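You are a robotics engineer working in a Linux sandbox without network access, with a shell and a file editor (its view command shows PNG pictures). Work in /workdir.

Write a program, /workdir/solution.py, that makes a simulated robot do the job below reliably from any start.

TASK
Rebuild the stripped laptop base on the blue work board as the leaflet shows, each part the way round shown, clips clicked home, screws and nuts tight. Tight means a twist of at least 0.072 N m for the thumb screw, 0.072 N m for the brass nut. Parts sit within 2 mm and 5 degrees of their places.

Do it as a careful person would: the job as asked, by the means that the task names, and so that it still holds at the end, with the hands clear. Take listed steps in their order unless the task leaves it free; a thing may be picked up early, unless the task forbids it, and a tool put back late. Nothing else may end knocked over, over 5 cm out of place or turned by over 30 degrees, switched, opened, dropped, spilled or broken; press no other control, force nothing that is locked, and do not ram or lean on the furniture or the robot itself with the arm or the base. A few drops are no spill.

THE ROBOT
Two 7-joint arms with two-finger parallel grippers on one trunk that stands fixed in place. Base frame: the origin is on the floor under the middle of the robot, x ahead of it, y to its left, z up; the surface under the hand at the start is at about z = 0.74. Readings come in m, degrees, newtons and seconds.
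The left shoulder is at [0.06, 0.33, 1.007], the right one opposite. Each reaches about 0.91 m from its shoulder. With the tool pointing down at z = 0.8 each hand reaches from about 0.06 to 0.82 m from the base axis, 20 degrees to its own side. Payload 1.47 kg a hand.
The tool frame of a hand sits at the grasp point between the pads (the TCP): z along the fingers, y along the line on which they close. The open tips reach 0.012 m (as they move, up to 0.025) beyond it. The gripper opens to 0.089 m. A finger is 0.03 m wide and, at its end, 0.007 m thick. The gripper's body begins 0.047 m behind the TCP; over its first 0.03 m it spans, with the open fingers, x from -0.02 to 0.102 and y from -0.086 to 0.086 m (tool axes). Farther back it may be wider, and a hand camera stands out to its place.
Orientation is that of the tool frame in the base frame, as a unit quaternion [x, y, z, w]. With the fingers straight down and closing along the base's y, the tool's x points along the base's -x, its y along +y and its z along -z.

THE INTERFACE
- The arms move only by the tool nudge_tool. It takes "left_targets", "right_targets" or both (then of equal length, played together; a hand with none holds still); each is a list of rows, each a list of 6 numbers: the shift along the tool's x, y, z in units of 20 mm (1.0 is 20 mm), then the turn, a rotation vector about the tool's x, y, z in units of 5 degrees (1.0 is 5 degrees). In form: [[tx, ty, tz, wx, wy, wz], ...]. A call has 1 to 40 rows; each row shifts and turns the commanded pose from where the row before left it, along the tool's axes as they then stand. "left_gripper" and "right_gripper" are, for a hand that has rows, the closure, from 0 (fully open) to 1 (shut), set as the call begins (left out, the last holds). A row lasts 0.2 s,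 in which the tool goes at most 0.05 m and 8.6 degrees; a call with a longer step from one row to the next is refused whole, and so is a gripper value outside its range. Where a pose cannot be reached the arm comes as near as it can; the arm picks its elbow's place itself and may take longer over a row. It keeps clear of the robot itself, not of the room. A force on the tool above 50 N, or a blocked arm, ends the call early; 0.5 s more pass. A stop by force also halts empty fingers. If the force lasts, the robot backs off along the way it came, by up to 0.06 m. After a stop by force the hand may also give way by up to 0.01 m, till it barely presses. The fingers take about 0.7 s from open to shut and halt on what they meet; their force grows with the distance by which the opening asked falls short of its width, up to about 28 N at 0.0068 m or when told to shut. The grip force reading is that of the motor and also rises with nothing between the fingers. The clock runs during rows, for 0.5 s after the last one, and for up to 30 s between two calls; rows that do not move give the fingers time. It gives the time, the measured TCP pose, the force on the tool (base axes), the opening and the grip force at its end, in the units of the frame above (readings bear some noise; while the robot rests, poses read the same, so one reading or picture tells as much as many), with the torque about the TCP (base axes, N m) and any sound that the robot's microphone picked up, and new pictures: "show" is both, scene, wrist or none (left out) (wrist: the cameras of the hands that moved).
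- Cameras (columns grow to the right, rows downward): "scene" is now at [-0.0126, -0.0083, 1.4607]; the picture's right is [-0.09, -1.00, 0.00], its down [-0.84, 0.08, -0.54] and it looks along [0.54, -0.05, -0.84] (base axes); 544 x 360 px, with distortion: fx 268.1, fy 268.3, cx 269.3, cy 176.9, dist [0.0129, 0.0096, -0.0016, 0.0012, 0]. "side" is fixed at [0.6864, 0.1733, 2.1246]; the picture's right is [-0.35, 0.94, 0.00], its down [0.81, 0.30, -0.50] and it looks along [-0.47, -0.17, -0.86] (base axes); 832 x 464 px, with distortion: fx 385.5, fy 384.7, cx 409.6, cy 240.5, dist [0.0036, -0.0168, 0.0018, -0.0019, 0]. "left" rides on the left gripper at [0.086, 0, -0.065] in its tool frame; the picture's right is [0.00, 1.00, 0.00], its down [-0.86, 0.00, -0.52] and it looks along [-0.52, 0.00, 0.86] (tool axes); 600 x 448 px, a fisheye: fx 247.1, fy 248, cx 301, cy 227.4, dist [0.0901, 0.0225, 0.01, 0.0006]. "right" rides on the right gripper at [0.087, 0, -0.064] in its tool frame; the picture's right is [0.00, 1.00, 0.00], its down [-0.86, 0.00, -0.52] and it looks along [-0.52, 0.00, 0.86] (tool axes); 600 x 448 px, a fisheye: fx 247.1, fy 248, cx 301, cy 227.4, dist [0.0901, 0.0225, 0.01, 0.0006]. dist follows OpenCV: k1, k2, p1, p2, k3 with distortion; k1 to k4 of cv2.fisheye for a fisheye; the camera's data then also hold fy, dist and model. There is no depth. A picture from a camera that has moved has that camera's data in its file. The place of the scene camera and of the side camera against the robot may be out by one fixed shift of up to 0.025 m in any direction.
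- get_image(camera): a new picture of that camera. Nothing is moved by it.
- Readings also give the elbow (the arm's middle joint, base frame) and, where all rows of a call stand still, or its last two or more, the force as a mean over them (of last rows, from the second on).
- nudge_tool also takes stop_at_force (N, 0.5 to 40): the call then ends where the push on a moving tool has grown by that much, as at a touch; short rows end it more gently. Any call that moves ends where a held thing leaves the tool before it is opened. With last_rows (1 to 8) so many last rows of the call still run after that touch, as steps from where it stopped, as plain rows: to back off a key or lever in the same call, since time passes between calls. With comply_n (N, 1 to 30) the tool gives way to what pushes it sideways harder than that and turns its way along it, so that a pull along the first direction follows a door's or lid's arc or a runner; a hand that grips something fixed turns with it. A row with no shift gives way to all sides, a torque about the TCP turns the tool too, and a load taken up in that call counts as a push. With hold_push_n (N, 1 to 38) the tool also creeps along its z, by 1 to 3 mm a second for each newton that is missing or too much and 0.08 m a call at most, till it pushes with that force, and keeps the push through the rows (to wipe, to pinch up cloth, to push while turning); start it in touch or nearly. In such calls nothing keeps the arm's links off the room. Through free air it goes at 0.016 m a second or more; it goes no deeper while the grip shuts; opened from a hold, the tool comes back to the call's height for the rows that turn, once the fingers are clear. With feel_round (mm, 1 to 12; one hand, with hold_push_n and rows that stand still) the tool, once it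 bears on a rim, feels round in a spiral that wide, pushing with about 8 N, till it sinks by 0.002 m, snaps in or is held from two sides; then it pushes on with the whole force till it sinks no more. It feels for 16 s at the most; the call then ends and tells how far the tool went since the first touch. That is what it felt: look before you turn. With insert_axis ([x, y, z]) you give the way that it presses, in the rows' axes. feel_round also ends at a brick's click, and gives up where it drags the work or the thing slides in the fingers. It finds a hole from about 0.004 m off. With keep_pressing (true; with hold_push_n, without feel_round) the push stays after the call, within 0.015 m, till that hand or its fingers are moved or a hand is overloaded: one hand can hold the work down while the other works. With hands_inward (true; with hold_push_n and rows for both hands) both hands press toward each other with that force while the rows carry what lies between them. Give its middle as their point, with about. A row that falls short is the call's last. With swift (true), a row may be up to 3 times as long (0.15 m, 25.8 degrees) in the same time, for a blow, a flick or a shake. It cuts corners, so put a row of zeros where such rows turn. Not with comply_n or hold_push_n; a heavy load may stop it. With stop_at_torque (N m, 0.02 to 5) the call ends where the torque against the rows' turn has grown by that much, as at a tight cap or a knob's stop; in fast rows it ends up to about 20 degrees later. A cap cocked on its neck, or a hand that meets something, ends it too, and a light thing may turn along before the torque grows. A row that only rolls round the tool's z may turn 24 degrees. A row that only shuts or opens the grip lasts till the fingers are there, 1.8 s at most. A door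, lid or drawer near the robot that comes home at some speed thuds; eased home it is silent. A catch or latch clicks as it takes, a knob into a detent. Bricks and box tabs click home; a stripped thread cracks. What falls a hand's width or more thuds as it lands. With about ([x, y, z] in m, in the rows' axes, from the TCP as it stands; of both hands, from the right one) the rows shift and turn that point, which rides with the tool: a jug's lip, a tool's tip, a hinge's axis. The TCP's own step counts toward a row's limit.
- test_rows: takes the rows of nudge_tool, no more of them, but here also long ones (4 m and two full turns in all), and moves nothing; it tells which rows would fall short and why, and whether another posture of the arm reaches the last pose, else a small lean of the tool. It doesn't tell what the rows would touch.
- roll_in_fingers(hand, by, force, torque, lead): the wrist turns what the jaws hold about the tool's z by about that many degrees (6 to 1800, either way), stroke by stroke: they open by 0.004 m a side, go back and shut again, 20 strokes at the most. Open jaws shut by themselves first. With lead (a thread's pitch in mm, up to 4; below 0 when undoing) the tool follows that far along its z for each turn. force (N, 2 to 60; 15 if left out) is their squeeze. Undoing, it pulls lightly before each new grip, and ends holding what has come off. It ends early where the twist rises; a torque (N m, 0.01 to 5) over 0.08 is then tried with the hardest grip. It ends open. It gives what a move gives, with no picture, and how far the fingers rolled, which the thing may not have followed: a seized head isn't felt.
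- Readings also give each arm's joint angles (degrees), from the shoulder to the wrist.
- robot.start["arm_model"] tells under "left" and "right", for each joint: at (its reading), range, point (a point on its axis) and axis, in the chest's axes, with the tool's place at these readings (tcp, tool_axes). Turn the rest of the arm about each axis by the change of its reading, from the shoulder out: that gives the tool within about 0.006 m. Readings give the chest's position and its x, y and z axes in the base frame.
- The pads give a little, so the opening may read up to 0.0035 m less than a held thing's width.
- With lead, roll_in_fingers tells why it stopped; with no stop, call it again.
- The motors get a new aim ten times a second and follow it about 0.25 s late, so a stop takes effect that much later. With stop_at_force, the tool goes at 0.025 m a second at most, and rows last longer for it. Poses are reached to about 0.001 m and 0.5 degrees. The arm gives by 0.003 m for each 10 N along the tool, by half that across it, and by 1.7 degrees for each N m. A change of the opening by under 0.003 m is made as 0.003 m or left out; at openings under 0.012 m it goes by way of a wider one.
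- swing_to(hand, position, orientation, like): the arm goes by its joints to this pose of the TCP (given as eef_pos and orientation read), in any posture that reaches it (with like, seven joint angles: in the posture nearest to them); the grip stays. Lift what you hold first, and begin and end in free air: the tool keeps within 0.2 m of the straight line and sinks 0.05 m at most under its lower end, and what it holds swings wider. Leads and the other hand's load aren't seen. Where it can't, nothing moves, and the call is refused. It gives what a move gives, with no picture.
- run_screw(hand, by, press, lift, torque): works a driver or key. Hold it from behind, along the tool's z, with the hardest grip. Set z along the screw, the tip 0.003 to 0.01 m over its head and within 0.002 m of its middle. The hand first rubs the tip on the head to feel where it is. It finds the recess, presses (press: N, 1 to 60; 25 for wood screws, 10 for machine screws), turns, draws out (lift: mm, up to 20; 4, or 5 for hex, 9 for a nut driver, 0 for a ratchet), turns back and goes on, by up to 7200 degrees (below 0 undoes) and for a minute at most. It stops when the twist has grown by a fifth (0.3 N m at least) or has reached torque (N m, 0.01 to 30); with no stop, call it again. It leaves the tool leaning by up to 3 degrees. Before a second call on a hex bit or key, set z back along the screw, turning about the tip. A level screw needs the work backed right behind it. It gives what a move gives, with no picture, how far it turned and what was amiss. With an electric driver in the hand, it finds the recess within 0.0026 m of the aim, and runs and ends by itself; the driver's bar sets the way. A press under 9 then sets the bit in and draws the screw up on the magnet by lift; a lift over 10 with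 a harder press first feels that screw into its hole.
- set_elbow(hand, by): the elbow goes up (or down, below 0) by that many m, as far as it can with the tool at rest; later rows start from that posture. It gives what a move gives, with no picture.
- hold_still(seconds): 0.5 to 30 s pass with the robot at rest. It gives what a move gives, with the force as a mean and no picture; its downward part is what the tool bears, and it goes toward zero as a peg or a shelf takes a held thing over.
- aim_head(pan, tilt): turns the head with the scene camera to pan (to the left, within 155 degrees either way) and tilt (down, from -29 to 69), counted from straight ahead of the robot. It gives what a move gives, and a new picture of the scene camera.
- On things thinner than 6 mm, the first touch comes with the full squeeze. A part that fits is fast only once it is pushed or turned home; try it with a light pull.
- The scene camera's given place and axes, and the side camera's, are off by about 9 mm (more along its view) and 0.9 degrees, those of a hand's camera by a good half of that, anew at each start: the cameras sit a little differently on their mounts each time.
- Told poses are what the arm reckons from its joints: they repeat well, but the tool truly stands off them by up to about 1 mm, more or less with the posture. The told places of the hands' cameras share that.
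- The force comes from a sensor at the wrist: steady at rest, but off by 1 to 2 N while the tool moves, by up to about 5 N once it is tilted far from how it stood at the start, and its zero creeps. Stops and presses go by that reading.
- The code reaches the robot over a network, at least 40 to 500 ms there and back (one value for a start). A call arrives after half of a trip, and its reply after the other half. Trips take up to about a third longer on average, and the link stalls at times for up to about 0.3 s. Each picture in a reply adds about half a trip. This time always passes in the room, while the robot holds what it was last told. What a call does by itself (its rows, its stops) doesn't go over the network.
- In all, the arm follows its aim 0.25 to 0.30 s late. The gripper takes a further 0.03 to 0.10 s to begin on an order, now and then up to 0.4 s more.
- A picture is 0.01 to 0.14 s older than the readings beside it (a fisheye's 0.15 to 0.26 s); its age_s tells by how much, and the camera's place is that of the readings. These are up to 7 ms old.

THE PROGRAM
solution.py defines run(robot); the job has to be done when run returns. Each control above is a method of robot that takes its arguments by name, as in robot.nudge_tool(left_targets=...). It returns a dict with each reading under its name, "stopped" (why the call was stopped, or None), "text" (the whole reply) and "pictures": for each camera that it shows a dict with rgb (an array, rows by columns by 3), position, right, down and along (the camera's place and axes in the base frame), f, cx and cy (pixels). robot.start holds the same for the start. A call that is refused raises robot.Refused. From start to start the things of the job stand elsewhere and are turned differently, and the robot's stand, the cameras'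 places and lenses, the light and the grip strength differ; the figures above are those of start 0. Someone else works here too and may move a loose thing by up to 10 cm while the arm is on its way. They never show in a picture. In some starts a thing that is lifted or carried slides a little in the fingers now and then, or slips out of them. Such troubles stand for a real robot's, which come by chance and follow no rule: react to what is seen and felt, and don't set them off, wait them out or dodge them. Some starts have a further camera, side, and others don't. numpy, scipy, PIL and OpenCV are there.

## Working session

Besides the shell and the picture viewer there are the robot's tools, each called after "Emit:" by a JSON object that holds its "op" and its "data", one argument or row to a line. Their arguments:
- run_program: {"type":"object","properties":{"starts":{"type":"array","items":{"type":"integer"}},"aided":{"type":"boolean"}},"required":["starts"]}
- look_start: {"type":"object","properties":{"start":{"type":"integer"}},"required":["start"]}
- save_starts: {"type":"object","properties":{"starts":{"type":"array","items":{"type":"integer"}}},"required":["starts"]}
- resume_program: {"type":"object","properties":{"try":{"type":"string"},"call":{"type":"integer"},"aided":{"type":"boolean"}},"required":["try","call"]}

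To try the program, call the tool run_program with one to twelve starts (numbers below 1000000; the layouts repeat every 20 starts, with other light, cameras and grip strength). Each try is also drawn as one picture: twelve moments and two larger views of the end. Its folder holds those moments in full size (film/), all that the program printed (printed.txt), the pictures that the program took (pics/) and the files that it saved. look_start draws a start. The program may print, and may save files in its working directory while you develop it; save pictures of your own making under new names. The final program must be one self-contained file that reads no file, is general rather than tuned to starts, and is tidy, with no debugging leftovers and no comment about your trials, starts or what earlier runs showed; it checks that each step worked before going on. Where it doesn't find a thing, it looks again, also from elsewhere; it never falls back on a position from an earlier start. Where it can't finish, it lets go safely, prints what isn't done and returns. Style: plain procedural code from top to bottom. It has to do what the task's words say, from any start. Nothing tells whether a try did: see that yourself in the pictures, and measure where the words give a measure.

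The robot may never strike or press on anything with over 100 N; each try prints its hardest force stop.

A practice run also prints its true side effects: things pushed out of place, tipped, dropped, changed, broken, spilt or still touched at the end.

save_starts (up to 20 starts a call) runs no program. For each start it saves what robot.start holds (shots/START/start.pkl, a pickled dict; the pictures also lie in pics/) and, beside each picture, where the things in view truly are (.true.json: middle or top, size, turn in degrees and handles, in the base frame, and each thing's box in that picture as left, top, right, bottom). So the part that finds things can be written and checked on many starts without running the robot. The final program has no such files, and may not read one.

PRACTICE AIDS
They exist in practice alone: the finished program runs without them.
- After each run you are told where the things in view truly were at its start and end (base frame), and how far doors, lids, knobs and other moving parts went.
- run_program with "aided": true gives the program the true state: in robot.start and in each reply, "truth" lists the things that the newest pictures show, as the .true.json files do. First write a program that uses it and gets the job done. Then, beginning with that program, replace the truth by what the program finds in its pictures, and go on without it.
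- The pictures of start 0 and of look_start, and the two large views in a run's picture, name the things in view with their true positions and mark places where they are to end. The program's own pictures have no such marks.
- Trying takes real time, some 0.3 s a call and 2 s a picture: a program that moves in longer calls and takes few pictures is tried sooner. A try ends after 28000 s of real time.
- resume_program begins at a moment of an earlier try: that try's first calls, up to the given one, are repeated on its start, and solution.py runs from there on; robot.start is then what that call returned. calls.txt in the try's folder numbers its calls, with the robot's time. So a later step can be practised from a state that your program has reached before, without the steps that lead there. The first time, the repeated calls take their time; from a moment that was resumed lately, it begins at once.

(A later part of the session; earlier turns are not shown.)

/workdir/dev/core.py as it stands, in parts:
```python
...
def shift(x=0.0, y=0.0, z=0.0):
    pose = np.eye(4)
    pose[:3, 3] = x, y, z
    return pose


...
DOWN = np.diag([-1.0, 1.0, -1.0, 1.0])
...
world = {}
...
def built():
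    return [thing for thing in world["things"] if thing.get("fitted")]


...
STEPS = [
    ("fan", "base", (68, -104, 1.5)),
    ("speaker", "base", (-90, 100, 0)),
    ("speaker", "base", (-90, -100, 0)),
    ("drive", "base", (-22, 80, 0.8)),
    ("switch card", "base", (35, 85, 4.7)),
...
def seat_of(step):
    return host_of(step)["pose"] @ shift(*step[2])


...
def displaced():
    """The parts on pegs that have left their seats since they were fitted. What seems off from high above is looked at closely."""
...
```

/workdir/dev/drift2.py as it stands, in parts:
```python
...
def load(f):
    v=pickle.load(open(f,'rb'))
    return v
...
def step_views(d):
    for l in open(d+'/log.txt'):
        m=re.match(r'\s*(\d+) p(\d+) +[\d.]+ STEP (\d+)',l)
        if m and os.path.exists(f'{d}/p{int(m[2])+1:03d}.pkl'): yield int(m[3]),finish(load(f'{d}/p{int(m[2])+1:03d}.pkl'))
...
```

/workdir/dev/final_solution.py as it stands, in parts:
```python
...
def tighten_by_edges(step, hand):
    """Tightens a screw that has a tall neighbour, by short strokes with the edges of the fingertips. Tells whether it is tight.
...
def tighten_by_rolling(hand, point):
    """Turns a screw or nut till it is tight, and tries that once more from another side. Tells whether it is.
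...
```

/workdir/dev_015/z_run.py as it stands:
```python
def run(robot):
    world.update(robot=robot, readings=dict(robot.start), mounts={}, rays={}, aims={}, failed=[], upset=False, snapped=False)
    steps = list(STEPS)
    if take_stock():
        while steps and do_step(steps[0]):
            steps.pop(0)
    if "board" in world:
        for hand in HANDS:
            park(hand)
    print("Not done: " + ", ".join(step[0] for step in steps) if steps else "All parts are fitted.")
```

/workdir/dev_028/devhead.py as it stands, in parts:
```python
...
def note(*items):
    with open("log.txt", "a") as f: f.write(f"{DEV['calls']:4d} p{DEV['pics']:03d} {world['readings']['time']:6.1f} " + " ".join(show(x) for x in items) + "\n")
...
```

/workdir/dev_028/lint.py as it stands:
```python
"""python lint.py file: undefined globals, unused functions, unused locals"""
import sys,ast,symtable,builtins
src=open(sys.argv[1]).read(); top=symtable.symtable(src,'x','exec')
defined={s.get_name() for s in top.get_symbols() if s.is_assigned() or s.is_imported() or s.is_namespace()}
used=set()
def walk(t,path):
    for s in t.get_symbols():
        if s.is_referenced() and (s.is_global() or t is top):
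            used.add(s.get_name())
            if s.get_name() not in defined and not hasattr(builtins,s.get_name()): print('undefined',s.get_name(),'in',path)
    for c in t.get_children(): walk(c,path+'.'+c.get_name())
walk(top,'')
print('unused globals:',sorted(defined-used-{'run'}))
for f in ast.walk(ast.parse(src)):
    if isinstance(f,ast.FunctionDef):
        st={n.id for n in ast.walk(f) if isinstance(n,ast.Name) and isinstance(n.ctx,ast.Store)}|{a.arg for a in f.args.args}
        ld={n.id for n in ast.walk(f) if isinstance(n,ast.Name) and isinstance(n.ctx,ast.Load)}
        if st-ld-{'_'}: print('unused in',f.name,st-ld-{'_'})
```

```bash
cd /workdir/dev && cat z_run.py && sed -n 425,650p p9_handle.py
```

```text
# ---------------------------------------------------------------- the job

def run(robot):
    """Finds everything, fits the parts in order as long as each step works, looks them over, and takes the hands away."""
    world.update(robot=robot, readings=dict(robot.start), mounts={}, rays={}, aims={}, failed=[], unreached=[], doubts=[],
                 upset=False, snapped=False, slipped=set())
    steps, shifted = list(STEPS), []
    if take_stock():
        while steps and do_step(steps[0]):
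            steps.pop(0)
        shifted = displaced()
    if "board" in world:
        for hand in HANDS:
            park(hand)
    for step in world["doubts"]:
        print(f"A {step[0]} is in its seat, but could not be felt to be tight.")
    for name in shifted:
        print(f"A {name} was fitted, but is no longer seen in its seat.")
    if steps:
        print("Not done: " + ", ".join(step[0] for step in steps))
    elif not (shifted or world["doubts"]):
        print("All parts are fitted.")
        roll(hand, point, 310, 19)
        reply = roll(hand, point, 50, 10, stop_at_torque=0.1)
        note("stroke", present_wrist_angle(hand), tool_pose(hand)[:3, 3] - point, gap_of(hand), reading(hand, "force"), reading(hand, "moment"))
        turned += 310 - present_wrist_angle(hand)
        if reply["stopped"] or gap_of(hand) < 10.6:
            break
    return turned


def set_round_head(hand, point, wrist, gap, offset=0):
    """Lowers the open fingertips round a screw or nut till they nearly touch what stands beside it. Returns the point reached."""
    travel(hand, upright(hand, point + [0, 0, 18], wrist) @ shift(offset, 0, 0), gap, 3, 62)
    touched = move({hand: [upright(hand, point - [0, 0, 2], wrist) @ shift(offset, 0, 0)]}, stride=2, stop_at_force=3)["stopped"]
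    note("set", touched, tool_pose(hand)[2, 3] - point[2], reading(hand, "force"), reading(hand, "joint angles"))
    return np.r_[point[:2], max(tool_pose(hand)[2, 3] + 0.8, point[2] + 0.2) if touched else point[2] + 1]


def free_sweep(hand, point):
    """The offset and the wrist angles of the longest stroke round a point that the edges of the fingertips have room for."""
    wrists, sweeps = np.arange(40, 321, 3), []
    for offset in (9, -9):
        tips = np.array([carry(upright(hand, point, wrist) @ shift(offset, 0, 0), finger_points(10, 16.5, 0)) for wrist in wrists])
        free = (highest_near(tips, built(), 1) < tips[..., 2] + 0.8).all(1)
        sweeps += [(offset, part) for part in np.split(np.where(free, wrists, 0), np.flatnonzero(np.diff(free)) + 1) if part[0]]
    return max(sweeps, key=lambda sweep: len(sweep[1]), default=(9, wrists[:1]))


def twist_at(hand, offset):
    """The torque with which a screw, offset from the tool's point along its x, resists the fingers."""
    return reading(hand, "moment")[2] + np.cross(offset / 1000 * tool_pose(hand)[:3, 0], reading(hand, "force"))[2]


def edge_stroke(hand, point, wrists, offset, gap, **options):
    """One stroke with the edges of the fingertips. Returns whether a torque stopped it, and by how much the twist has grown."""
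    roll(hand, point, wrists[-1], 16.5, offset)
    world["aims"].pop(hand)
    untwisted = twist_at(hand, offset)
    stopped = "torque grew" in roll(hand, point, wrists[0], gap, offset, **options)["text"]
    note("edge", wrists[-1] - present_wrist_angle(hand), (tool_pose(hand) @ shift(-offset, 0, 0))[:3, 3] - point, gap_of(hand), reading(hand, "force"), reading(hand, "moment"))
    return stopped, twist_at(hand, offset) - untwisted


def tighten_by_edges(step, hand):
    """Tightens a screw that has a tall neighbour, by short strokes with the edges of the fingertips. Tells whether it is tight.

    A seated screw stops a stroke early, or the fingers slip round it and stay twisted; whole strokes with the hardest grip
    then firm it up. If the fingers climb off it, the strokes get shorter."""
    head, point, resisted, firmed = seat_of(step)[:3, 3] + [0, 0, 5 + tip_length(12)], None, [], 0
    offset, wrists = free_sweep(hand, head)
    note("sweep", offset, wrists[0], wrists[-1])
    while len(wrists) > 9 and firmed < 400:
        if point is None:
            point = set_round_head(hand, head, np.median(wrists), 16.5, offset)
        feeling = len(resisted) < 36 and sum(resisted[-7:]) < 5
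        options = {"gap": 4, "stop_at_torque": 0.12} if feeling else {"gap": 0}
        stopped, twist = edge_stroke(hand, point, wrists, offset, **options)
        swept = wrists[-1] - present_wrist_angle(hand)
        if gap_of(hand) < 10.6:
            let_go_of_head(hand)
            point, wrists = None, wrists[3:-3]
        elif feeling:
            resisted.append(swept < 40 if stopped else len(resisted) > 13 and twist > 0.055)
        else:
            firmed += max(swept, 30)
    return sum(resisted) >= 3 and firmed > 150


def roll_up_to(hand, point, wrist, torque):
    """Rolls a screw or nut on by a third of a turn, or till it resists with a torque. Returns the robot's report."""
    roll(hand, point, wrist, 19)
    return ask("roll_in_fingers", hand=hand, by=120, force=25, torque=torque, lead=0.05)["text"]


def tighten_by_rolling(hand, point):
    """Turns a screw or nut till it resists, firms it up, and tries it from another side. Tells whether it is tight.

    If it resists too soon, the fingertips may have caught on something beside it, and they go a little higher."""
    turned, stops, doubts, firmings = 0, 0, 2, [190, 170, 190, 170]
    for wrist in (200, 150) * 3:
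        if stops:
            for _ in firmings[:2]:
                roll_up_to(hand, point, firmings.pop(), 0.2)
        else:
            turned += run_down(hand, point, 8 if turned < 700 else 2)
        text = roll_up_to(hand, point, wrist, 0.12)
        note("rolled", turned, tool_pose(hand)[:3, 3] - point, gap_of(hand), reading(hand, "force"), reading(hand, "joint angles"))
        rolled = re.search(r"fingers rolled: (-?[\d.]+)", text)
        stops = (2 if stops and float(rolled[1]) < 30 else 1) if rolled and "twist" in text else 0
        if stops and turned < 700 and doubts:
            point, stops, doubts = point + [0, 0, 0.4], 0, doubts - 1
        if stops == 2 or "nothing" in text:
            break
    return stops == 2


def tighten(step, hand):
    """Screws home a screw or nut that stands on its thread. Tells whether it is tight."""
    seat = seat_of(step)
    swept = carry(seat, [(*point, 0) for radius in (12, 18, 24) for point in arc(0, 0, radius, 0, 355, 72)])
    height = max(heights_under(swept, built()).max() - seat[2, 3], 4)
    point = set_round_head(hand, seat[:3, 3] + [0, 0, height + tip_length(12)], easy_wrist(hand), 19)
    if height > 6.6:
        run_down(hand, point, 3)
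        let_go_of_head(hand)
        tight = tighten_by_edges(step, hand)
    else:
        tight = tighten_by_rolling(hand, point)
    let_go_of_head(hand)
    return tight


def let_go_of_head(hand):
    set_gap(hand, 16.5)
    withdraw(hand, 20)


def screw_home(thing, step, hand, fast):
    """Tightens a screw or nut, if need be once more with the nearer hand. Tells whether it is tight, or else still in its seat."""
    nearer = min(HANDS, key=lambda hand: from_shoulder(hand, seat_of(step)[:3, 3])[0])
    for hand in (hand, nearer):
        if tighten(step, hand):
            return True
        note("NOT TIGHT")
        park(other_hand(nearer))
        travel(nearer, above(nearer, thing, upright(nearer, centre_of(thing), 180), 5), FULL_GAP)
        if not (inspect(thing, step, nearer) and seated(thing, step) or fast):
            return False
    world["doubts"].append(step)
    return True


def secure(thing, step, hand):
    """Looks whether a part is in its seat, and presses or screws it home. Tells whether it is home."""
    name, fast = thing["name"], thing.pop("fast", False)
    if not (fast and name in THREADED or inspect(thing, step, hand) and seated(thing, step)):
        return False
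    if name in THREADED:
        return screw_home(thing, step, hand, fast)
    if name in CLIPPED:
        if not world["snapped"]:
            press(step, hand, ((26, 3), (38, 2), (40, 4)))
        thing["loose_in_seat"] = not (world["snapped"] or fast and seated(thing, step, 1))
    elif name in PRESSES and not seated(thing, step, 1):
        press(step, hand, ((8, 2),))
        thing["loose_in_seat"] = not (inspect(thing, step, hand) and seated(thing, step, 1.6))
    return not thing.get("loose_in_seat")


def in_seat(thing, step):
    """Whether a part that is found at its seat needs no more than pressing or screwing home."""
    loose = thing.pop("loose_in_seat", False)
    thing["fast"] = thing.get("fast") and math.dist(thing["pose"][:2, 3], seat_of(step)[:2, 3]) < 5
    return thing["fast"] or seated(thing, step) and not loose


def next_part(step, leads):
    """The loose part for a step: the nearest to its seat, unless that has often been missed. None if there is none.

    While fewer parts of the kind are known than are needed, it takes up one of the leads."""
    def loose():
        return [thing for thing in world["things"] if thing["name"] == step[0] and not thing.get("fitted")]

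    needed = sum(later[0] == step[0] for later in STEPS[STEPS.index(step):])
    if sum(thing["misses"] < 3 for thing in loose()) < needed:
        world["things"] += [{**lead, "guessed": True, "fallen": True} for lead in itertools.islice(leads, 1)]
    return min(loose(), key=lambda thing: math.dist(thing["pose"][:2, 3], seat_of(step)[:2, 3]) + 1000 * (thing["misses"] // 3), default=None)


def move_part(thing, step, plan):
    """Takes a part, and puts it on its seat or where it is better had. Returns the hand that seated it, or None."""
    if thing["name"] in DRAGGED and thing["rating"] > 2.5 and thing["fumbles"] >= 2 - plan["crowded"]:
        drag(thing, plan["hand"])
        return None
    if not take(thing, plan):
        return None
    if plan["purpose"] == "hand over":
        plan = hand_over(thing, plan, seat_of(step))
    if plan and plan["purpose"] == "move":
        lay_down(thing, plan, seat_of(step))
    elif plan and put(thing, step, plan):
        return plan["hand"]
    return None


def do_step(step):
    """Finds a part and fits it, beginning anew from wherever it lies if something goes wrong. Tells whether it did."""
    name, before = step[0], overview(working_hand())
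    leads, deadline = look_for(name, seat_of(step)[:3, 3], before), world["readings"]["time"] + PATIENCE
    world.update(snapped=False, upset=False, failed=[], unreached=[])
    while world["readings"]["time"] < deadline:
        thing = next_part(step, leads)
        if thing is None:
            return False
        plan = approach(thing, seat_of(step))
        hand = plan and (plan["hand"] if in_seat(thing, step) else move_part(thing, step, plan))
        if hand and secure(thing, step, hand):
            thing.update(fitted=True, step=step)
            return True
        if plan is None or thing.get("lost"):
            world["things"] = all_but(thing)
            if not thing.get("guessed"):
                leads = look_for(name, centre_of(thing), before)
        thing["fallen"] = True
    return False


def displaced():
    """The parts on pegs that have left their seats since they were fitted. What seems off from high above is looked at closely."""
    view, names = overview(working_hand()), []
    base = fit(SHAPES["base"], world["base"]["pose"], [view], [3, 3, 1, 0.3, 0.3, 1], (4, 2, 1.5))[0]
    for thing in [thing for thing in built() if thing["name"] in ("speaker", "switch card", "port card")]:
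        name, step, known = thing["name"], thing["step"], base @ inverse(world["base"]["pose"]) @ thing["pose"]
        pose, agreement = fit(SHAPES[name], known, [view], [3, 3, 0.01, 0.01, 0.01, 3], (6, 3, 2, 1.5))
        note("last look", name, inverse(base @ shift(*step[2])) @ pose, agreement)
        if agreement < 0.25 or math.dist(pose[:2, 3], carry(base, step[2])[:2]) > 1.6:
            hand = min(HANDS, key=lambda hand: from_shoulder(hand, pose[:3, 3])[0])
            park(other_hand(hand))
            travel(hand, above(hand, thing, upright(hand, centre_of(thing), 180), 5), FULL_GAP)
            if not (inspect(thing, step, hand) and seated(thing, step)):
                names.append(name)
    return names
```

```bash
cd /workdir/dev && cat mkrun.py && cat final.py && ls /workdir | head -50; ls /workdir/tries 2>/dev/null | tail -30
```

```text
"""python mkrun.py 'plan dict or ALL' [states: L=path ...] -> e_run.py   (L f: fresh start with a saved stock)"""
import sys,pickle,zlib,base64
plans=sys.argv[1]; states={}; limit=int(sys.argv.pop(2))
if plans=='ALL': plans='{L: list(range(19)) for L in range(20)}'
for a in sys.argv[2:]:
    L,p=a.split('='); st=pickle.load(open('/workdir/runs/'+p,'rb'))
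    st['dev']={k:st['dev'][k] for k in ('calls','pics')}
    if 'stock' in p and L.endswith('f'): st['dev']={'calls':0,'pics':0}; st['fresh']=True; [t.update(misses=0,fumbles=0,fallen=False) for t in st['things']]; st['aims']={}
    states[int(L.rstrip('f'))]=base64.b64encode(zlib.compress(pickle.dumps(st))).decode()
open('/workdir/dev/e_run.py','w').write(f"""STATES={states!r}
LIMIT={limit}
PLANS={plans}
def run(robot):
    begin(robot)
    L = list(STATES)[0] if len(PLANS) == 1 and STATES else layout(robot)
    begin(robot, STATES.get(L)); world["layout"] = L
    try:
        if L not in STATES:
            if not take_stock(): print("NO STOCK"); return
            save_state("stock")
        elif world.pop("fresh", None):
            for hand in HANDS:
                pose = parking_pose(hand, 180 - 140 * side_of(hand), 200)
                if not swing(hand, pose): move({{hand: [pose]}})
        for i in PLANS[L]:
            if isinstance(i, str): exec(i); continue
            if isinstance(i, float): DEV["p"] = i; continue
            note("STEP", i, STEPS[i][0]); ok = do_step(STEPS[i]); save_state(i)
            if not ok: print("FAILED", i, STEPS[i][0]); note("FAILED", i)
            if not ok and i in (7, 10, 11): break
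        for hand in HANDS: park(hand)
        note("END")
    except Exception:
        traceback.print_exc()
""")
"""Builds ../solution.py from core.py and z_run.py without the log statements."""
import ast,re,subprocess
subprocess.run(['sh','mk.sh'])
src=open('core.py').read().rstrip('\n')+'\n\n\n'+open('z_run.py').read().strip('\n')+'\n'
drop=set()
for n in ast.walk(ast.parse(src)):
    if isinstance(n,ast.Expr) and isinstance(n.value,ast.Call) and getattr(n.value.func,'id','')=='note':
        drop|=set(range(n.lineno,n.end_lineno+1))
src=''.join(l for i,l in enumerate(src.splitlines(True),1) if i not in drop)
src=re.sub(r'\n{4,}','\n\n\n',src)
src=re.sub(r'\n+(# -{20,})',r'\n\n\n\1',src)
ast.parse(src)
open('/workdir/dev/final_solution.py','w').write(src)
dev
dev_015
dev_017
dev_018
dev_019
dev_028
pics
runs
shots
solution.py
start0
```

```bash
cd /workdir/dev && cat tcp.py; cat ends.py; ls ../runs | awk -F_ '{print $1}' | uniq -c | tail -22 | tr '\n' ';'; for r in 015 017 018 019 020 021 022 023 024 025 026 027 028 029 030 031 032 033 039 040 041; do d=$(ls -d ../runs/${r}_* 2>/dev/null | tail -1); [ -n "$d" ] && echo $r $(ls -d ../runs/${r}_* | wc -l) $(stat -c %y $d | cut -c9-16) $(tail -1 $d/calls.txt 2>/dev/null| cut -c1-40); done; ls ../runs/023_start161 | head -40
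```

```text
from drift2 import *
import core
# every loss in instrumented runs: which places the overviews offer, against where the thing truly is
for d in sys.argv[1:]:
    L=open(d+'/log.txt').read().splitlines(); step=None; lost=None; done=set()
    for l in L:
        m=re.match(r'\s*\d+ p(\d+) +[\d.]+ (STEP|LOST|change) (.*)',l)
        if not m: continue
        if m[2]=='STEP': step=int(m[3].split()[0]); first=int(m[1])+1; lost=None
        if m[2]=='LOST': lost=np.array([float(x) for x in re.findall(r'-?[\d.]+',m[3][m[3].index('['):])[:3]])
        if m[2]=='change' and lost is not None and int(m[1]) not in done:
            done.add(int(m[1])); world.update(rays={})
            a,b=finish(load(f'{d}/p{first:03d}.pkl')),finish(load(f'{d}/p{int(m[1]):03d}.pkl'))
            if b['pose'][2,3]<975 or not b['truth']: lost=None; continue
            base=[t for t in b['things'] if t['name']=='base'][0]; world.update(things=b['things'],base=base,board={'name':'board','pose':base['pose']})
            name=STEPS[step][0]; T=b['truth']; T=T['things'] if isinstance(T,dict) else T
            true=[np.array(t['centre'])*1000 for t in T if name.split()[0] in t['name']]
            print(d[-12:],name,[(int(math.dist(p[:2],lost[:2])),int(min([math.dist(p[:2],t[:2]) for t in true] or [999]))) for p in changed_places(name,lost,a,b)],flush=True); lost=None
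import sys; sys.path.insert(0,'/workdir/dev')
from drift import *
import crop
def sheet(runs,out):
    tiles=[]
    for r in runs:
        d='/workdir/runs/'+r; s=int(r.split('start')[1]); world.update(rays={})
        f=overviews(d)[-1]; v=view_of(f); base=data.true_base(s)
        b=max((fit(SHAPES['base'],shift(x,y,0)@base,[v],[9,9,9,1.5,1.5,2],(8,4,2,1.5)) for x in (-10,-5,0,5,10) for y in (-10,-5,0,5,10)),key=lambda f:f[1])[0]
        m=fit(SHAPES['mainboard'],b@shift(*STEPS[7][2]),[v],[1,1,.01,.01,.01,1],(3,2,1.5))[0]
        line=f'{r} {os.path.basename(f)[:5]}'
        for st in STEPS[:18]:
            h=b if st[1]=='base' else m
            if st[0]=='processor': continue
            p,a=fit(SHAPES[st[0]],h@shift(*st[2]),[v],[2,2,.01,.01,.01,2],(4,3,2,1.5))
            e=inverse(h@shift(*st[2]))@p
            line+=f' {st[0][:3]} {math.hypot(*e[:2,3]):.1f}/{a:.1f}'
        print(line,flush=True)
        px=2.0
        g=np.stack(np.meshgrid(np.arange(110,-110,-1/px),np.arange(155,-155,-1/px),[9.],indexing='ij'),-1)[:,:,0]
        uv=project(v,carry(b,g)).astype(np.float32)
        t=cv2.remap(v['picture'][...,::-1].astype(np.uint8),uv[...,0],uv[...,1],cv2.INTER_CUBIC)
        cv2.putText(t,str(s),(250,30),0,0.9,(0,0,255),2); tiles.append(t)
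    while len(tiles)%2: tiles.append(tiles[0]*0)
    cv2.imwrite(out,np.vstack([np.hstack(tiles[i:i+2]) for i in range(0,len(tiles),2)]))
if __name__=='__main__': sheet(sys.argv[2:],sys.argv[1])
     12 015;     12 016;     12 017;     12 018;     12 023;      1 024;      1 025;      1 026;      1 027;     12 028;      1 030;      1 031;      1 032;      1 033;      1 034;      1 035;      1 036;      1 037;     12 038;     12 039;      8 040;      7 041;015 12 29 07:50 388 780.8 s nudge_tool
017 12 29 07:55 716 1582.9 s nudge_tool
018 12 29 07:55 722 1599.4 s nudge_tool
023 12 29 07:55 780 1888.5 s nudge_tool
024 1 29 07:55 308 616.4 s nudge_tool
025 1 29 07:55 69 156.1 s nudge_tool
026 1 29 07:55 54 120.5 s nudge_tool
027 1 29 07:55 177 378.3 s nudge_tool
028 12 29 09:14 782 1754.3 s nudge_tool
030 1 29 10:31 436 860.9 s nudge_tool
031 1 29 10:35 432 858.0 s nudge_tool
032 1 29 10:55 377 719.6 s nudge_tool
033 1 29 11:01 393 779.1 s nudge_tool
039 12 29 12:53 439 950.7 s nudge_tool
040 8 29 13:41 215 672.8 s roll_in_fingers
041 7 29 14:11 380 822.4 s nudge_tool
calls.txt
film.png
log.txt
p001.pkl
p002.pkl
p003.pkl
p004.pkl
p005.pkl
p006.pkl
p007.pkl
p008.pkl
p009.pkl
p010.pkl
p011.pkl
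p012.pkl
p013.pkl
p014.pkl
p015.pkl
p016.pkl
p017.pkl
p018.pkl
p019.pkl
p020.pkl
p021.pkl
p022.pkl
p023.pkl
p024.pkl
p025.pkl
p026.pkl
p027.pkl
p028.pkl
p029.pkl
p030.pkl
p031.pkl
p032.pkl
p033.pkl
p034.pkl
p035.pkl
p036.pkl
p037.pkl
```

```bash
cd /workdir/dev && grep -n "^def " p8_about.py p4_robot.py | cut -c1-120 | head -80; sed -n 215,280p p8_about.py; grep -n "def inspect" -A42 p9_handle.py
```

```text
p8_about.py:3:def within_reach(hand, pose, nearest=230):
p8_about.py:13:def overlooking(hand, point, height, wrist=None):
p8_about.py:19:def raised(pose, height):
p8_about.py:23:def clear_of_things(pose, gap, room):
p8_about.py:29:def easy_wrist(hand):
p8_about.py:33:def unwind(hand):
p8_about.py:43:def skimming(pose, thing, plan):
p8_about.py:56:def overhead(hand, pose, height):
p8_about.py:63:def travel(hand, pose, gap=None, rest=2, height=85, load=None):
p8_about.py:75:def parking_pose(hand, wrist, height=150):
p8_about.py:79:def park(hand):
p8_about.py:87:def find_base(views):
p8_about.py:92:def locate_base():
p8_about.py:107:def survey_middle(hand):
p8_about.py:115:def survey_ends():
p8_about.py:124:def calibrate(hand):
p8_about.py:149:def doubt(name, pose):
p8_about.py:162:def search(name, views, count, centre, extent, heights):
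p8_about.py:181:def pad_under(thing):
p8_about.py:188:def take_stock():
p8_about.py:216:def account_for(views, sought=None):
p8_about.py:225:def survey_round(point):
p8_about.py:235:def working_hand():
p8_about.py:240:def overview(hand):
p8_about.py:247:def changed_places(name, point, before, after):
p8_about.py:267:def look_for(name, point, before):
p4_robot.py:11:def ask(control, **arguments):
p4_robot.py:24:def side_of(hand):
p4_robot.py:28:def other_hand(hand):
p4_robot.py:32:def reading(hand, name):
p4_robot.py:36:def tool_pose(hand):
p4_robot.py:42:def gap_of(hand):
p4_robot.py:46:def tip_length(gap):
p4_robot.py:51:def fingers(gap, margin=0.0):
p4_robot.py:62:def from_shoulder(hand, point):
p4_robot.py:68:def wrist_angle(hand, pose):
p4_robot.py:73:def present_wrist_angle(hand):
p4_robot.py:79:def upright(hand, point, wrist):
p4_robot.py:84:def aim_of(hand):
p4_robot.py:89:def aim_after(hand, poses, text):
p4_robot.py:105:def play(poses, **options):
p4_robot.py:116:def poses_through(hand, stops, stride):
p4_robot.py:136:def closure(gap):
p4_robot.py:140:def move(paths, gaps=None, stride=45.0, rest=0, **options):
p4_robot.py:153:def stay(hand, rows, **options):
p4_robot.py:157:def set_gap(hand, gap):
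p4_robot.py:161:def advance(hand, pose, force, stride=2.0):
p4_robot.py:167:def withdraw(hand, distance, rest=0):
p4_robot.py:171:def pushed(hand, pose, depth):
p4_robot.py:177:def roll(hand, point, wrist, gap, offset=0, **options):
p4_robot.py:185:def flipped(hand):
p4_robot.py:190:def wound_up(hand):
p4_robot.py:196:def swing(hand, pose, like=None):

def account_for(views, sought=None):
    """Marks the known things in the views: all of them, or those near a thing that is sought."""
    known = [other for other in all_but(sought) if other["name"] in SHAPES and (
        sought is None or math.dist(other["pose"][:2, 3], sought["pose"][:2, 3]) < 60 + SHAPES[other["name"]][0]["radius"])]
    for view in views:
        explain(known, view, 15)
    return views


def survey_round(point):
    """Pictures of the surroundings of a point, taken with the nearer hand."""
    hand, views = min(HANDS, key=lambda hand: from_shoulder(hand, point)[0]), []
    park(other_hand(hand))
    for offset in ((-50, -60, 0), (-50, 60, 0), (50, 60, 0), (50, -60, 0)):
        travel(hand, overlooking(hand, point + offset, 125, easy_wrist(hand)), FULL_GAP)
        views.append(look(hand))
    return account_for(views)


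def working_hand():
    """The hand that is nearer to the base."""
    return min(HANDS, key=lambda hand: math.dist(tool_pose(hand)[:3, 3], on_board(0, 0, 0)))


def overview(hand):
    """A picture of the base and its surroundings from high above, always from the same place."""
    park(other_hand(hand))
    travel(hand, within_reach(hand, shift(*on_board(-40, 0, 172)) @ turn("z", 180) @ DOWN), FULL_GAP, 3)
    return look(hand)


def changed_places(name, point, before, after):
    """Places at which two overviews differ and the later one has a thing's colours; those that are clear and near a point come first."""
    grid = carry(world["board"]["pose"], np.mgrid[-220:150:1.25, -330:330:1.25, 0:1][..., 0].transpose(1, 2, 0))
    grid[..., 2] = highest_near(grid, built(), 2) + 2
    old, new = (cv2.GaussianBlur(sample(view["tones"], project(view, grid)), (0, 0), 0.8) for view in (before, after))
    beyond = np.maximum(new - cv2.dilate(old, np.ones((3, 3))), cv2.erode(old, np.ones((3, 3))) - new).clip(0)
    changes = np.clip(np.linalg.norm(beyond / [0.08, 0.07, 0.04], axis=-1) - 0.7, 0, 1)
    changes *= np.max([likeness(new, colour) for colour in set(skin(name)[2]) - {COLOUR_NAMES.index("any")}], 0)
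    changes *= in_sight(after, grid.reshape(-1, 3)).reshape(changes.shape)
    size = np.sort(np.ptp(skin(name)[0], axis=0))
    changes = cv2.GaussianBlur(changes, (0, 0), math.sqrt(size[1] * size[2]) / 4)
    changes *= (changes > 0.1) * np.interp(np.linalg.norm((grid - point)[..., :2], axis=-1), (110, 250), (1, 0.35))
    for _ in range(3):
        place = grid.reshape(-1, 3)[changes.argmax()]
        note("change", place, changes.max())
        if changes.max() > 0:
            yield place
        changes[np.linalg.norm(grid - place, axis=-1) < 10 + 0.7 * size[2]] = 0


def look_for(name, point, before):
    """Yields sightings of a missing part: where the overview has changed, round a point, then ever farther off. The weak ones come last."""
    for place in changed_places(name, point, before, overview(before["camera"])):
        yield {"name": name, "pose": shift(*place - skin(name)[0].mean(0) * [1, 1, 0]), "rating": 2, "misses": 0, "fumbles": 0}
    centres, weak = [on_board(x, y, 0) for x in (-125, 35) for y in (-375, -125, 125, 375)], []
    for centre in [point] + sorted(centres, key=lambda centre: math.dist(centre, point)):
        found = search(name, survey_round(centre), 2, centre, (125, 140), (0, 10))
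        weak += [sighting for sighting in found if sighting["rating"] <= 2]
        yield from (sighting for sighting in found if sighting["rating"] > 2)
    yield from sorted(weak, key=rating_of, reverse=True)[:3]


388:def inspect(thing, step, hand):
389-    """Looks from two sides at a part under the hand, and notes its pose. Tells whether the pictures show it clearly."""
390-    name, views = thing["name"], [look_at(hand, thing)]
391-    travel(hand, above(hand, thing, upright(hand, thing["pose"][:3, 3], easy_wrist(hand))), FULL_GAP, height=62)
392-    views.append(look_at(hand, thing))
393-    refit_host(step, views, [(SHAPES[name], thing["pose"])])
394-    sighting = rated(name, thing["pose"], views, [2, 2, 2, 2, 2, 3], (8, 4, 2, 1.5))
395-    note("CHECK", name, inverse(seat_of(step)) @ sighting["pose"], sighting["agreement"], sighting["rating"], true_place(name, sighting["pose"]))
396-    if sighting["agreement"] < 0.3 or sighting["rating"] < 1 or reversed_in(name, sighting["pose"], views):
397-        return False
398-    thing["pose"] = sighting["pose"]
399-    return True
400-
401-
402-def over_seat(step, hand, bearing, gap, height):
403-    """The pose with the fingertips at a height over a seat and closing along a bearing, the easier way round."""
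404-    poses = [seat_of(step) @ shift(0, 0, height + tip_length(gap)) @ turn("z", bearing + 90 + flip) @ DOWN for flip in (0, 180)]
405-    return min(poses, key=lambda pose: effort(hand, pose))
406-
407-
408-def press(step, hand, stages):
409-    """Presses a part down with the fingertips, harder at each stage of force and stride, till it snaps in."""
410-    bearing, gap, top = PRESSES[step[0]]
411-    pose = over_seat(step, hand, bearing, gap, top)
412-    start = pushed(hand, pose, -4)
413-    travel(hand, start @ shift(0, 0, -6), gap, 3, 62)
414-    for force, stride in stages:
415-        if not world["snapped"]:
416-            move({hand: [start, pushed(hand, pose, 36)]}, stride=stride, stop_at_force=force)
417-            note("pressed", force, (tool_pose(hand) - pose)[:3, 3], reading(hand, "force"))
418-    withdraw(hand, 24, 2)
419-
420-
421-def run_down(hand, point, strokes):
422-    """Turns a screw or nut between the fingertips by long strokes of the wrist, till it resists. Returns how far."""
423-    turned = 0
424-    for _ in range(strokes):
425-        roll(hand, point, 310, 19)
426-        reply = roll(hand, point, 50, 10, stop_at_torque=0.1)
427-        note("stroke", present_wrist_angle(hand), tool_pose(hand)[:3, 3] - point, gap_of(hand), reading(hand, "force"), reading(hand, "moment"))
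428-        turned += 310 - present_wrist_angle(hand)
429-        if reply["stopped"] or gap_of(hand) < 10.6:
430-            break
```

```bash
cd /workdir/runs; for d in 028_* 039_* 040_* 041_*; do echo $d $(stat -c '%w' $d | cut -c12-19) $(stat -c %y $d | cut -c12-19) $(stat -c %y $d/calls.txt | cut -c12-19) $(tail -1 $d/calls.txt | cut -c1-20); done; cat ../dev/drift2.py | head -30; ls 023_start161 | grep state
```

```text
028_start300 07:58:09 09:51:25 00:00:00 924 2270.9 s nudge_t
028_start302 07:57:30 09:19:14 00:00:00 755 1771.6 s nudge_t
028_start304 07:57:51 09:35:07 00:00:00 845 2011.6 s nudge_t
028_start306 07:57:47 09:14:29 00:00:00 796 1661.6 s nudge_t
028_start307 07:57:47 09:23:59 00:00:00 800 1772.1 s nudge_t
028_start308 07:57:31 09:14:42 00:00:00 728 1610.2 s nudge_t
028_start309 07:58:09 09:23:56 00:00:00 835 1779.8 s nudge_t
028_start311 07:57:31 09:08:42 00:00:00 696 1485.9 s nudge_t
028_start312 07:58:06 09:08:56 00:00:00 730 1577.3 s nudge_t
028_start315 07:57:30 10:02:09 00:00:00 772 1646.0 s nudge_t
028_start318 07:58:08 09:29:10 00:00:00 774 2035.5 s nudge_t
028_start319 07:57:49 09:14:44 00:00:00 782 1754.3 s nudge_t
039_start161 12:00:49 12:47:39 00:00:00 498 933.2 s nudge_to
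039_start163 12:01:49 12:18:57 00:00:00 206 303.2 s nudge_to
039_start205 12:01:46 12:44:44 00:00:00 428 762.9 s nudge_to
039_start209 12:00:49 12:27:56 00:00:00 240 437.7 s nudge_to
039_start217 12:01:15 12:52:59 00:00:00 625 1137.7 s nudge_t
039_start220 12:01:50 12:23:48 00:00:00 234 337.9 s nudge_to
039_start227 12:01:43 12:49:15 00:00:00 448 817.5 s nudge_to
039_start233 12:01:18 12:20:16 00:00:00 233 321.1 s nudge_to
039_start250 12:00:46 12:55:50 00:00:00 464 936.9 s nudge_to
039_start252 12:01:18 12:28:12 00:00:00 332 564.5 s nudge_to
039_start274 12:01:13 12:51:22 00:00:00 447 966.0 s nudge_to
039_start276 12:00:48 12:53:49 00:00:00 439 950.7 s nudge_to
040_start161 12:59:48 13:40:50 00:00:00 234 710.6 s roll_in_
040_start163 12:59:48 13:31:35 00:00:00 224 515.5 s nudge_to
040_start205 13:00:09 13:39:51 00:00:00 243 608.0 s nudge_to
040_start220 13:00:07 13:33:34 00:00:00 233 513.3 s nudge_to
040_start227 13:00:10 13:41:01 00:00:00 237 603.8 s roll_in_
040_start233 12:59:47 13:28:33 00:00:00 219 468.5 s nudge_to
040_start250 12:59:46 13:40:45 00:00:00 141 494.3 s roll_in_
040_start276 13:00:08 13:41:12 00:00:00 215 672.8 s roll_in_
041_start161 13:45:49 13:58:32 00:00:00 124 254.8 s nudge_to
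041_start163 13:45:48 14:00:34 00:00:00 152 309.0 s nudge_to
041_start205 13:45:46 13:57:41 00:00:00 128 259.4 s nudge_to
041_start220 13:45:29 13:58:41 00:00:00 139 274.8 s nudge_to
041_start227 13:45:28 13:59:01 00:00:00 127 260.9 s nudge_to
041_start252 13:45:29 13:58:45 00:00:00 127 282.1 s nudge_to
041_start276 13:45:29 14:11:11 00:00:00 380 822.4 s nudge_to
import sys,glob,os,pickle,re
import core; from core import *
core.note=lambda *a:None
def load(f):
    v=pickle.load(open(f,'rb'))
    return v
def finish(v):
    v['picture']=cv2.imdecode(v['png'],1).astype(np.float32); v['tones']=tones_of(v['picture'])
    if v['camera'] not in world['rays']: world['rays'][v['camera']]=lines_of_sight(v)
    return v
def step_views(d):
    for l in open(d+'/log.txt'):
        m=re.match(r'\s*(\d+) p(\d+) +[\d.]+ STEP (\d+)',l)
        if m and os.path.exists(f'{d}/p{int(m[2])+1:03d}.pkl'): yield int(m[3]),finish(load(f'{d}/p{int(m[2])+1:03d}.pkl'))
if __name__=='__main__':
  res={}
  for r in sys.argv[2:]:
    d='/workdir/runs/'+r; world.update(rays={})
    for k,v in step_views(d):
        if v['pose'][2,3]<975: continue
        base=[t for t in v['things'] if t['name']=='base'][0]['pose']
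        b,ab=fit(SHAPES['base'],base,[v],[2,2,.6,.15,.15,.6],(6,3,2,1.5))
        for i in (1,2,4,5,7):
            if i>=k: continue
            st=STEPS[i]; p,a=fit(SHAPES[st[0]],b@shift(*st[2]),[v],[3,3,.01,.01,.01,3],(6,3,2,1.5))
            e=inverse(b@shift(*st[2]))@p
            res[r,k,i]=(e[0,3],e[1,3],yaw_of(e),a,v['camera'],ab)
  pickle.dump(res,open(sys.argv[1],'wb'))
state_0.pkl
state_1.pkl
state_10.pkl
state_11.pkl
state_12.pkl
state_13.pkl
state_14.pkl
state_15.pkl
state_16.pkl
state_17.pkl
state_18.pkl
state_2.pkl
state_3.pkl
state_4.pkl
state_5.pkl
state_6.pkl
state_7.pkl
state_8.pkl
state_9.pkl
state_stock.pkl
```

```bash
cd /workdir/dev && grep -n "def save_state" -A14 devhead.py | cut -c1-200; grep -n "^def begin" -A16 devhead.py | cut -c1-200; grep -n "def seated" -A10 p9_handle.py; grep -n "def built" -A4 core.py;  grep -n "def above" -A12 core.py
```

```text
30:def save_state(tag):
31-    pickle.dump({**{k: v for k, v in world.items() if k not in ("robot", "rays", "readings")}, "dev": dict(DEV), "arm_model": world["readings"]["arm_model"]}, open(f"state_{tag}.pkl", "wb"))
32-    note("STATE", tag, "real", round(time.time() - DEV["t0"]))
33-def begin(robot, state=None):
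34-    world.update(robot=robot, readings=dict(robot.start), mounts={}, rays={}, aims={}, failed=[], unreached=[], doubts=[], upset=False, snapped=False, slipped=set())
35-    if state:
36-        state = pickle.loads(zlib.decompress(base64.b64decode(state)))
37-        DEV.update(state.pop("dev"), t0=time.time()); world["readings"].setdefault("arm_model", state.pop("arm_model")); world.update(state); world["slipped"] = set()
38-def layout(robot):
39-    things = robot.start.get("truth") or []
40-    things = things["things"] if isinstance(things, dict) else things
41-    seen = [np.array(t["centre"][:2]) * 1000 for t in things]
42-    costs = [sum(min(30, min(math.dist(p, q) for q in SPOTS[L])) for p in seen) for L in range(20)]
43-    note("LAYOUT", int(np.argmin(costs)), np.sort(costs)[:3], len(seen))
44-    return int(np.argmin(costs))
33:def begin(robot, state=None):
34-    world.update(robot=robot, readings=dict(robot.start), mounts={}, rays={}, aims={}, failed=[], unreached=[], doubts=[], upset=False, snapped=False, slipped=set())
35-    if state:
36-        state = pickle.loads(zlib.decompress(base64.b64decode(state)))
37-        DEV.update(state.pop("dev"), t0=time.time()); world["readings"].setdefault("arm_model", state.pop("arm_model")); world.update(state); world["slipped"] = set()
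38-def layout(robot):
39-    things = robot.start.get("truth") or []
40-    things = things["things"] if isinstance(things, dict) else things
41-    seen = [np.array(t["centre"][:2]) * 1000 for t in things]
42-    costs = [sum(min(30, min(math.dist(p, q) for q in SPOTS[L])) for p in seen) for L in range(20)]
43-    note("LAYOUT", int(np.argmin(costs)), np.sort(costs)[:3], len(seen))
44-    return int(np.argmin(costs))
45-SPOTS={0:[(281,273),(312,243),(314,-292),(335,-152),(335,-64),(335,38),(351,-508),(382,252),(410,-315),(418,265),(425,125),(452,357),(485,-466),(487,357),(510,135),(558,-370)],1:[(245,301),(248,181
46-_bring = bring
47-def bring(thing, plan, pose):
48-    rng = DEV.setdefault("rng", np.random.default_rng(int(abs(thing["pose"][0, 3]) * 1000)))
49-    hand = plan["hand"]
379:def seated(thing, step, height=None):
380-    """Whether a part lies in its seat, or so near that pressing or screwing brings it home."""
381-    name, error = thing["name"], inverse(seat_of(step)) @ thing["pose"]
382-    twist = 0 if name in ROUND else wrap(yaw_of(error), 180 if name in TURNS else 360)
383-    height = height or (4.5 if name in THREADED else 3.5 if name in PRESSES else 2)
384-    return (math.hypot(*error[:2, 3]) <= (2 if name in CLIPPED else 1.6) and -3 < error[2, 3] <= height
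385-            and abs(twist) <= 3.5 and tilt_of(error) <= 7)
386-
387-
388-def inspect(thing, step, hand):
389-    """Looks from two sides at a part under the hand, and notes its pose. Tells whether the pictures show it clearly."""
843:def built():
844-    return [thing for thing in world["things"] if thing.get("fitted")]
845-
846-
847-@functools.cache
1847:def above(hand, thing, tool, back=70):
1848-    """A pose with the camera close over a thing, or less far back, and the wrist turned as nearly as can be like the given tool's."""
1849-    height = max(corners_of(SHAPES[thing["name"]], thing["pose"])[:, 2].max(), level_of_board() + 15) + 42
1850-    over = shift(*centre_of(thing)[:2], height) @ turn("z", yaw_of(tool @ DOWN)) @ DOWN
1851-    poses = {angle: over @ turn("z", angle) @ shift(-back, 0, 0) for angle in range(-120, 121, 30)}
1852-
1853-    def cost(angle):
1854-        pose = poses[angle]
1855-        return math.dist(pose[:3, 3], within_reach(hand, pose)[:3, 3]) + abs(angle) / 3 + 5 * max(abs(wrist_angle(hand, pose) - 180) - 168, 0)
1856-
1857-    return clear_of_things(within_reach(hand, poses[min(poses, key=cost)]), FULL_GAP, 10)
1858-
1859-
```

```bash
cd /workdir/dev && cat > tdis.py <<'EOF'
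from drift2 import *
import core, time
for r in sys.argv[1:]:
    d='/workdir/runs/'+r
    if not os.path.exists(d+'/state_17.pkl'): print(r,'no state'); continue
    st=pickle.load(open(d+'/state_17.pkl','rb')); world.clear(); world.update(st,rays={})
    v=[v for k,v in step_views(d) if k==18][0]
    for t in built():
        c=[s for s in STEPS if s[0]==t['name']]
        t['step']=min(c,key=lambda s:math.dist(seat_of(s)[:2,3],t['pose'][:2,3]))
    log=[]
    core.working_hand=lambda:v['camera']; core.overview=lambda h:v
    core.park=lambda h:None; core.travel=lambda h,p,g:log.append(('travel',h,np.round(p[:3,3]).tolist()))
    core.inspect=lambda t,s,h:(log.append(('inspect',t['name'])),True)[1]
    core.note=lambda *a:log.append((a[1][:3],round(math.hypot(*a[2][:2,3]),1),round(a[3],2))) if a[0]=='last look' else None
    core.aim_of=core.tool_pose=lambda h:shift(400,0,900)@DOWN
    world['readings']={'arm_model':st['arm_model']}
    t0=time.time()
    try: print(r,core.displaced(),log,round(time.time()-t0,1),flush=True)
    except Exception:
        import traceback; traceback.print_exc(); print(log)
EOF
ls -d ../runs/023_* | xargs -n1 basename | xargs timeout 200 python tdis.py
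```

```text
Traceback (most recent call last):
  File "/workdir/dev/tdis.py", line 10, in <module>
    t['step']=min(c,key=lambda s:math.dist(seat_of(s)[:2,3],t['pose'][:2,3]))
              ~~~^^^^^^^^^^^^^^^^^^^^^^^^^^^^^^^^^^^^^^^^^^^^^^^^^^^^^^^^^^^^
ValueError: min() iterable argument is empty
```

```bash
cd /workdir/dev && sed -i "s/t\['step'\]=min(c,key=lambda s:math.dist(seat_of(s)\[:2,3\],t\['pose'\]\[:2,3\]))/t['step']=min(c,key=lambda s:math.dist(seat_of(s)[:2,3],t['pose'][:2,3]),default=None)/" tdis.py && ls -d ../runs/023_* | xargs -n1 basename | xargs timeout 200 python tdis.py
```

```text
023_start161 [] [('por', 0.4, 0.75), ('swi', 0.1, 0.72), ('spe', 0.6, 0.52), ('spe', 1.6, 0.47), ('travel', 'right', [346.0, -83.0, 807.0]), ('inspect', 'speaker')] 0.1
023_start163 [] [('por', 0.4, 0.74), ('swi', 0.5, 0.79), ('spe', 0.5, 0.67), ('spe', 0.6, 0.68)] 0.1
023_start205 [] [('por', 0.3, 0.73), ('swi', 0.0, 0.86), ('spe', 0.3, 0.55), ('spe', 0.0, 0.56)] 0.1
023_start209 [] [('por', 0.4, 0.69), ('swi', 0.5, 0.89), ('spe', 0.7, 0.62), ('spe', 1.2, 0.68)] 0.1
023_start217 [] [('por', 0.6, 0.72), ('swi', 0.5, 0.77), ('spe', 0.7, 0.45), ('spe', 1.6, 0.46), ('travel', 'left', [495.0, 121.0, 806.0]), ('inspect', 'speaker')] 0.1
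023_start220 [] [('por', 0.3, 0.72), ('swi', 0.2, 0.83), ('spe', 0.6, 0.65), ('spe', 0.7, 0.67)] 0.1
023_start227 [] [('por', 0.5, 0.71), ('swi', 0.5, 0.83), ('spe', 0.6, 0.67), ('spe', 0.3, 0.56)] 0.1
023_start233 [] [('por', 0.8, 0.71), ('swi', 0.7, 0.85), ('spe', 0.8, 0.64), ('spe', 0.6, 0.6)] 0.1
023_start250 [] [('por', 0.4, 0.72), ('swi', 0.2, 0.81), ('spe', 0.2, 0.6), ('spe', 0.6, 0.53)] 0.1
023_start252 [] [('por', 0.7, 0.75), ('swi', 0.4, 0.82), ('spe', 0.9, 0.58), ('spe', 0.9, 0.53)] 0.1
023_start274 [] [('por', 0.3, 0.72), ('swi', 0.1, 0.86), ('spe', 0.6, 0.63), ('spe', 0.6, 0.65)] 0.1
023_start276 [] [('por', 0.3, 0.68), ('swi', 0.3, 0.84), ('spe', 0.2, 0.55), ('spe', 0.7, 0.64)] 0.1
```

```bash
cd /workdir/dev && python final.py; python lint.py final_solution.py; cp final_solution.py ../solution.py; grep -c "note(" ../solution.py; wc -l ../solution.py; rm -rf ../dev_042; mkdir ../dev_042; cp p*.py z_run.py final_solution.py ../dev_042/; cat > tstub.py <<'EOF'
import importlib.util, numpy as np
sp=importlib.util.spec_from_file_location('s','/workdir/solution.py'); s=importlib.util.module_from_spec(sp); sp.loader.exec_module(s)
import pickle
st=pickle.load(open('/workdir/runs/023_start163/state_9.pkl','rb')); s.world.update(st,rays={})
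log=[]
s.roll=lambda hand,point,wrist,gap,offset=0,**o:(log.append(('roll',int(wrist),gap,o)),s.world['aims'].update({hand:1}),{'text':'torque grew' if o and len(log)>30 else '','stopped':None})[2]
s.ask=lambda c,**a:(log.append((c,a['torque'])),{'text':'twist rose; fingers rolled: 12'})[1]
s.run_down=lambda h,p,n:1500
print(s.tighten_by_rolling('left',np.zeros(3)),log); log.clear()
s.set_round_head=lambda *a:np.zeros(3); s.twist_at=lambda *a:0; s.gap_of=lambda h:11.5
s.free_sweep=lambda h,p:(9,np.arange(100,186,3))
s.present_wrist_angle=lambda h:170 if log[-1][3] and len(log)>30 else 100
print(s.tighten_by_edges(s.STEPS[9],'left'),len(log),log[-12:])
EOF
python tstub.py
```

```text
unused globals: []
0
2472 ../solution.py
True [('roll', 200, 19, {}), ('roll_in_fingers', 0.12), ('roll', 170, 19, {}), ('roll_in_fingers', 0.2), ('roll', 190, 19, {}), ('roll_in_fingers', 0.2), ('roll', 150, 19, {}), ('roll_in_fingers', 0.12)]
True 50 [('roll', 184, 16.5, {}), ('roll', 100, 4, {'stop_at_torque': 0.12}), ('roll', 184, 16.5, {}), ('roll', 100, 0, {}), ('roll', 184, 16.5, {}), ('roll', 100, 0, {}), ('roll', 184, 16.5, {}), ('roll', 100, 0, {}), ('roll', 184, 16.5, {}), ('roll', 100, 0, {}), ('roll', 184, 16.5, {}), ('roll', 100, 0, {})]
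```

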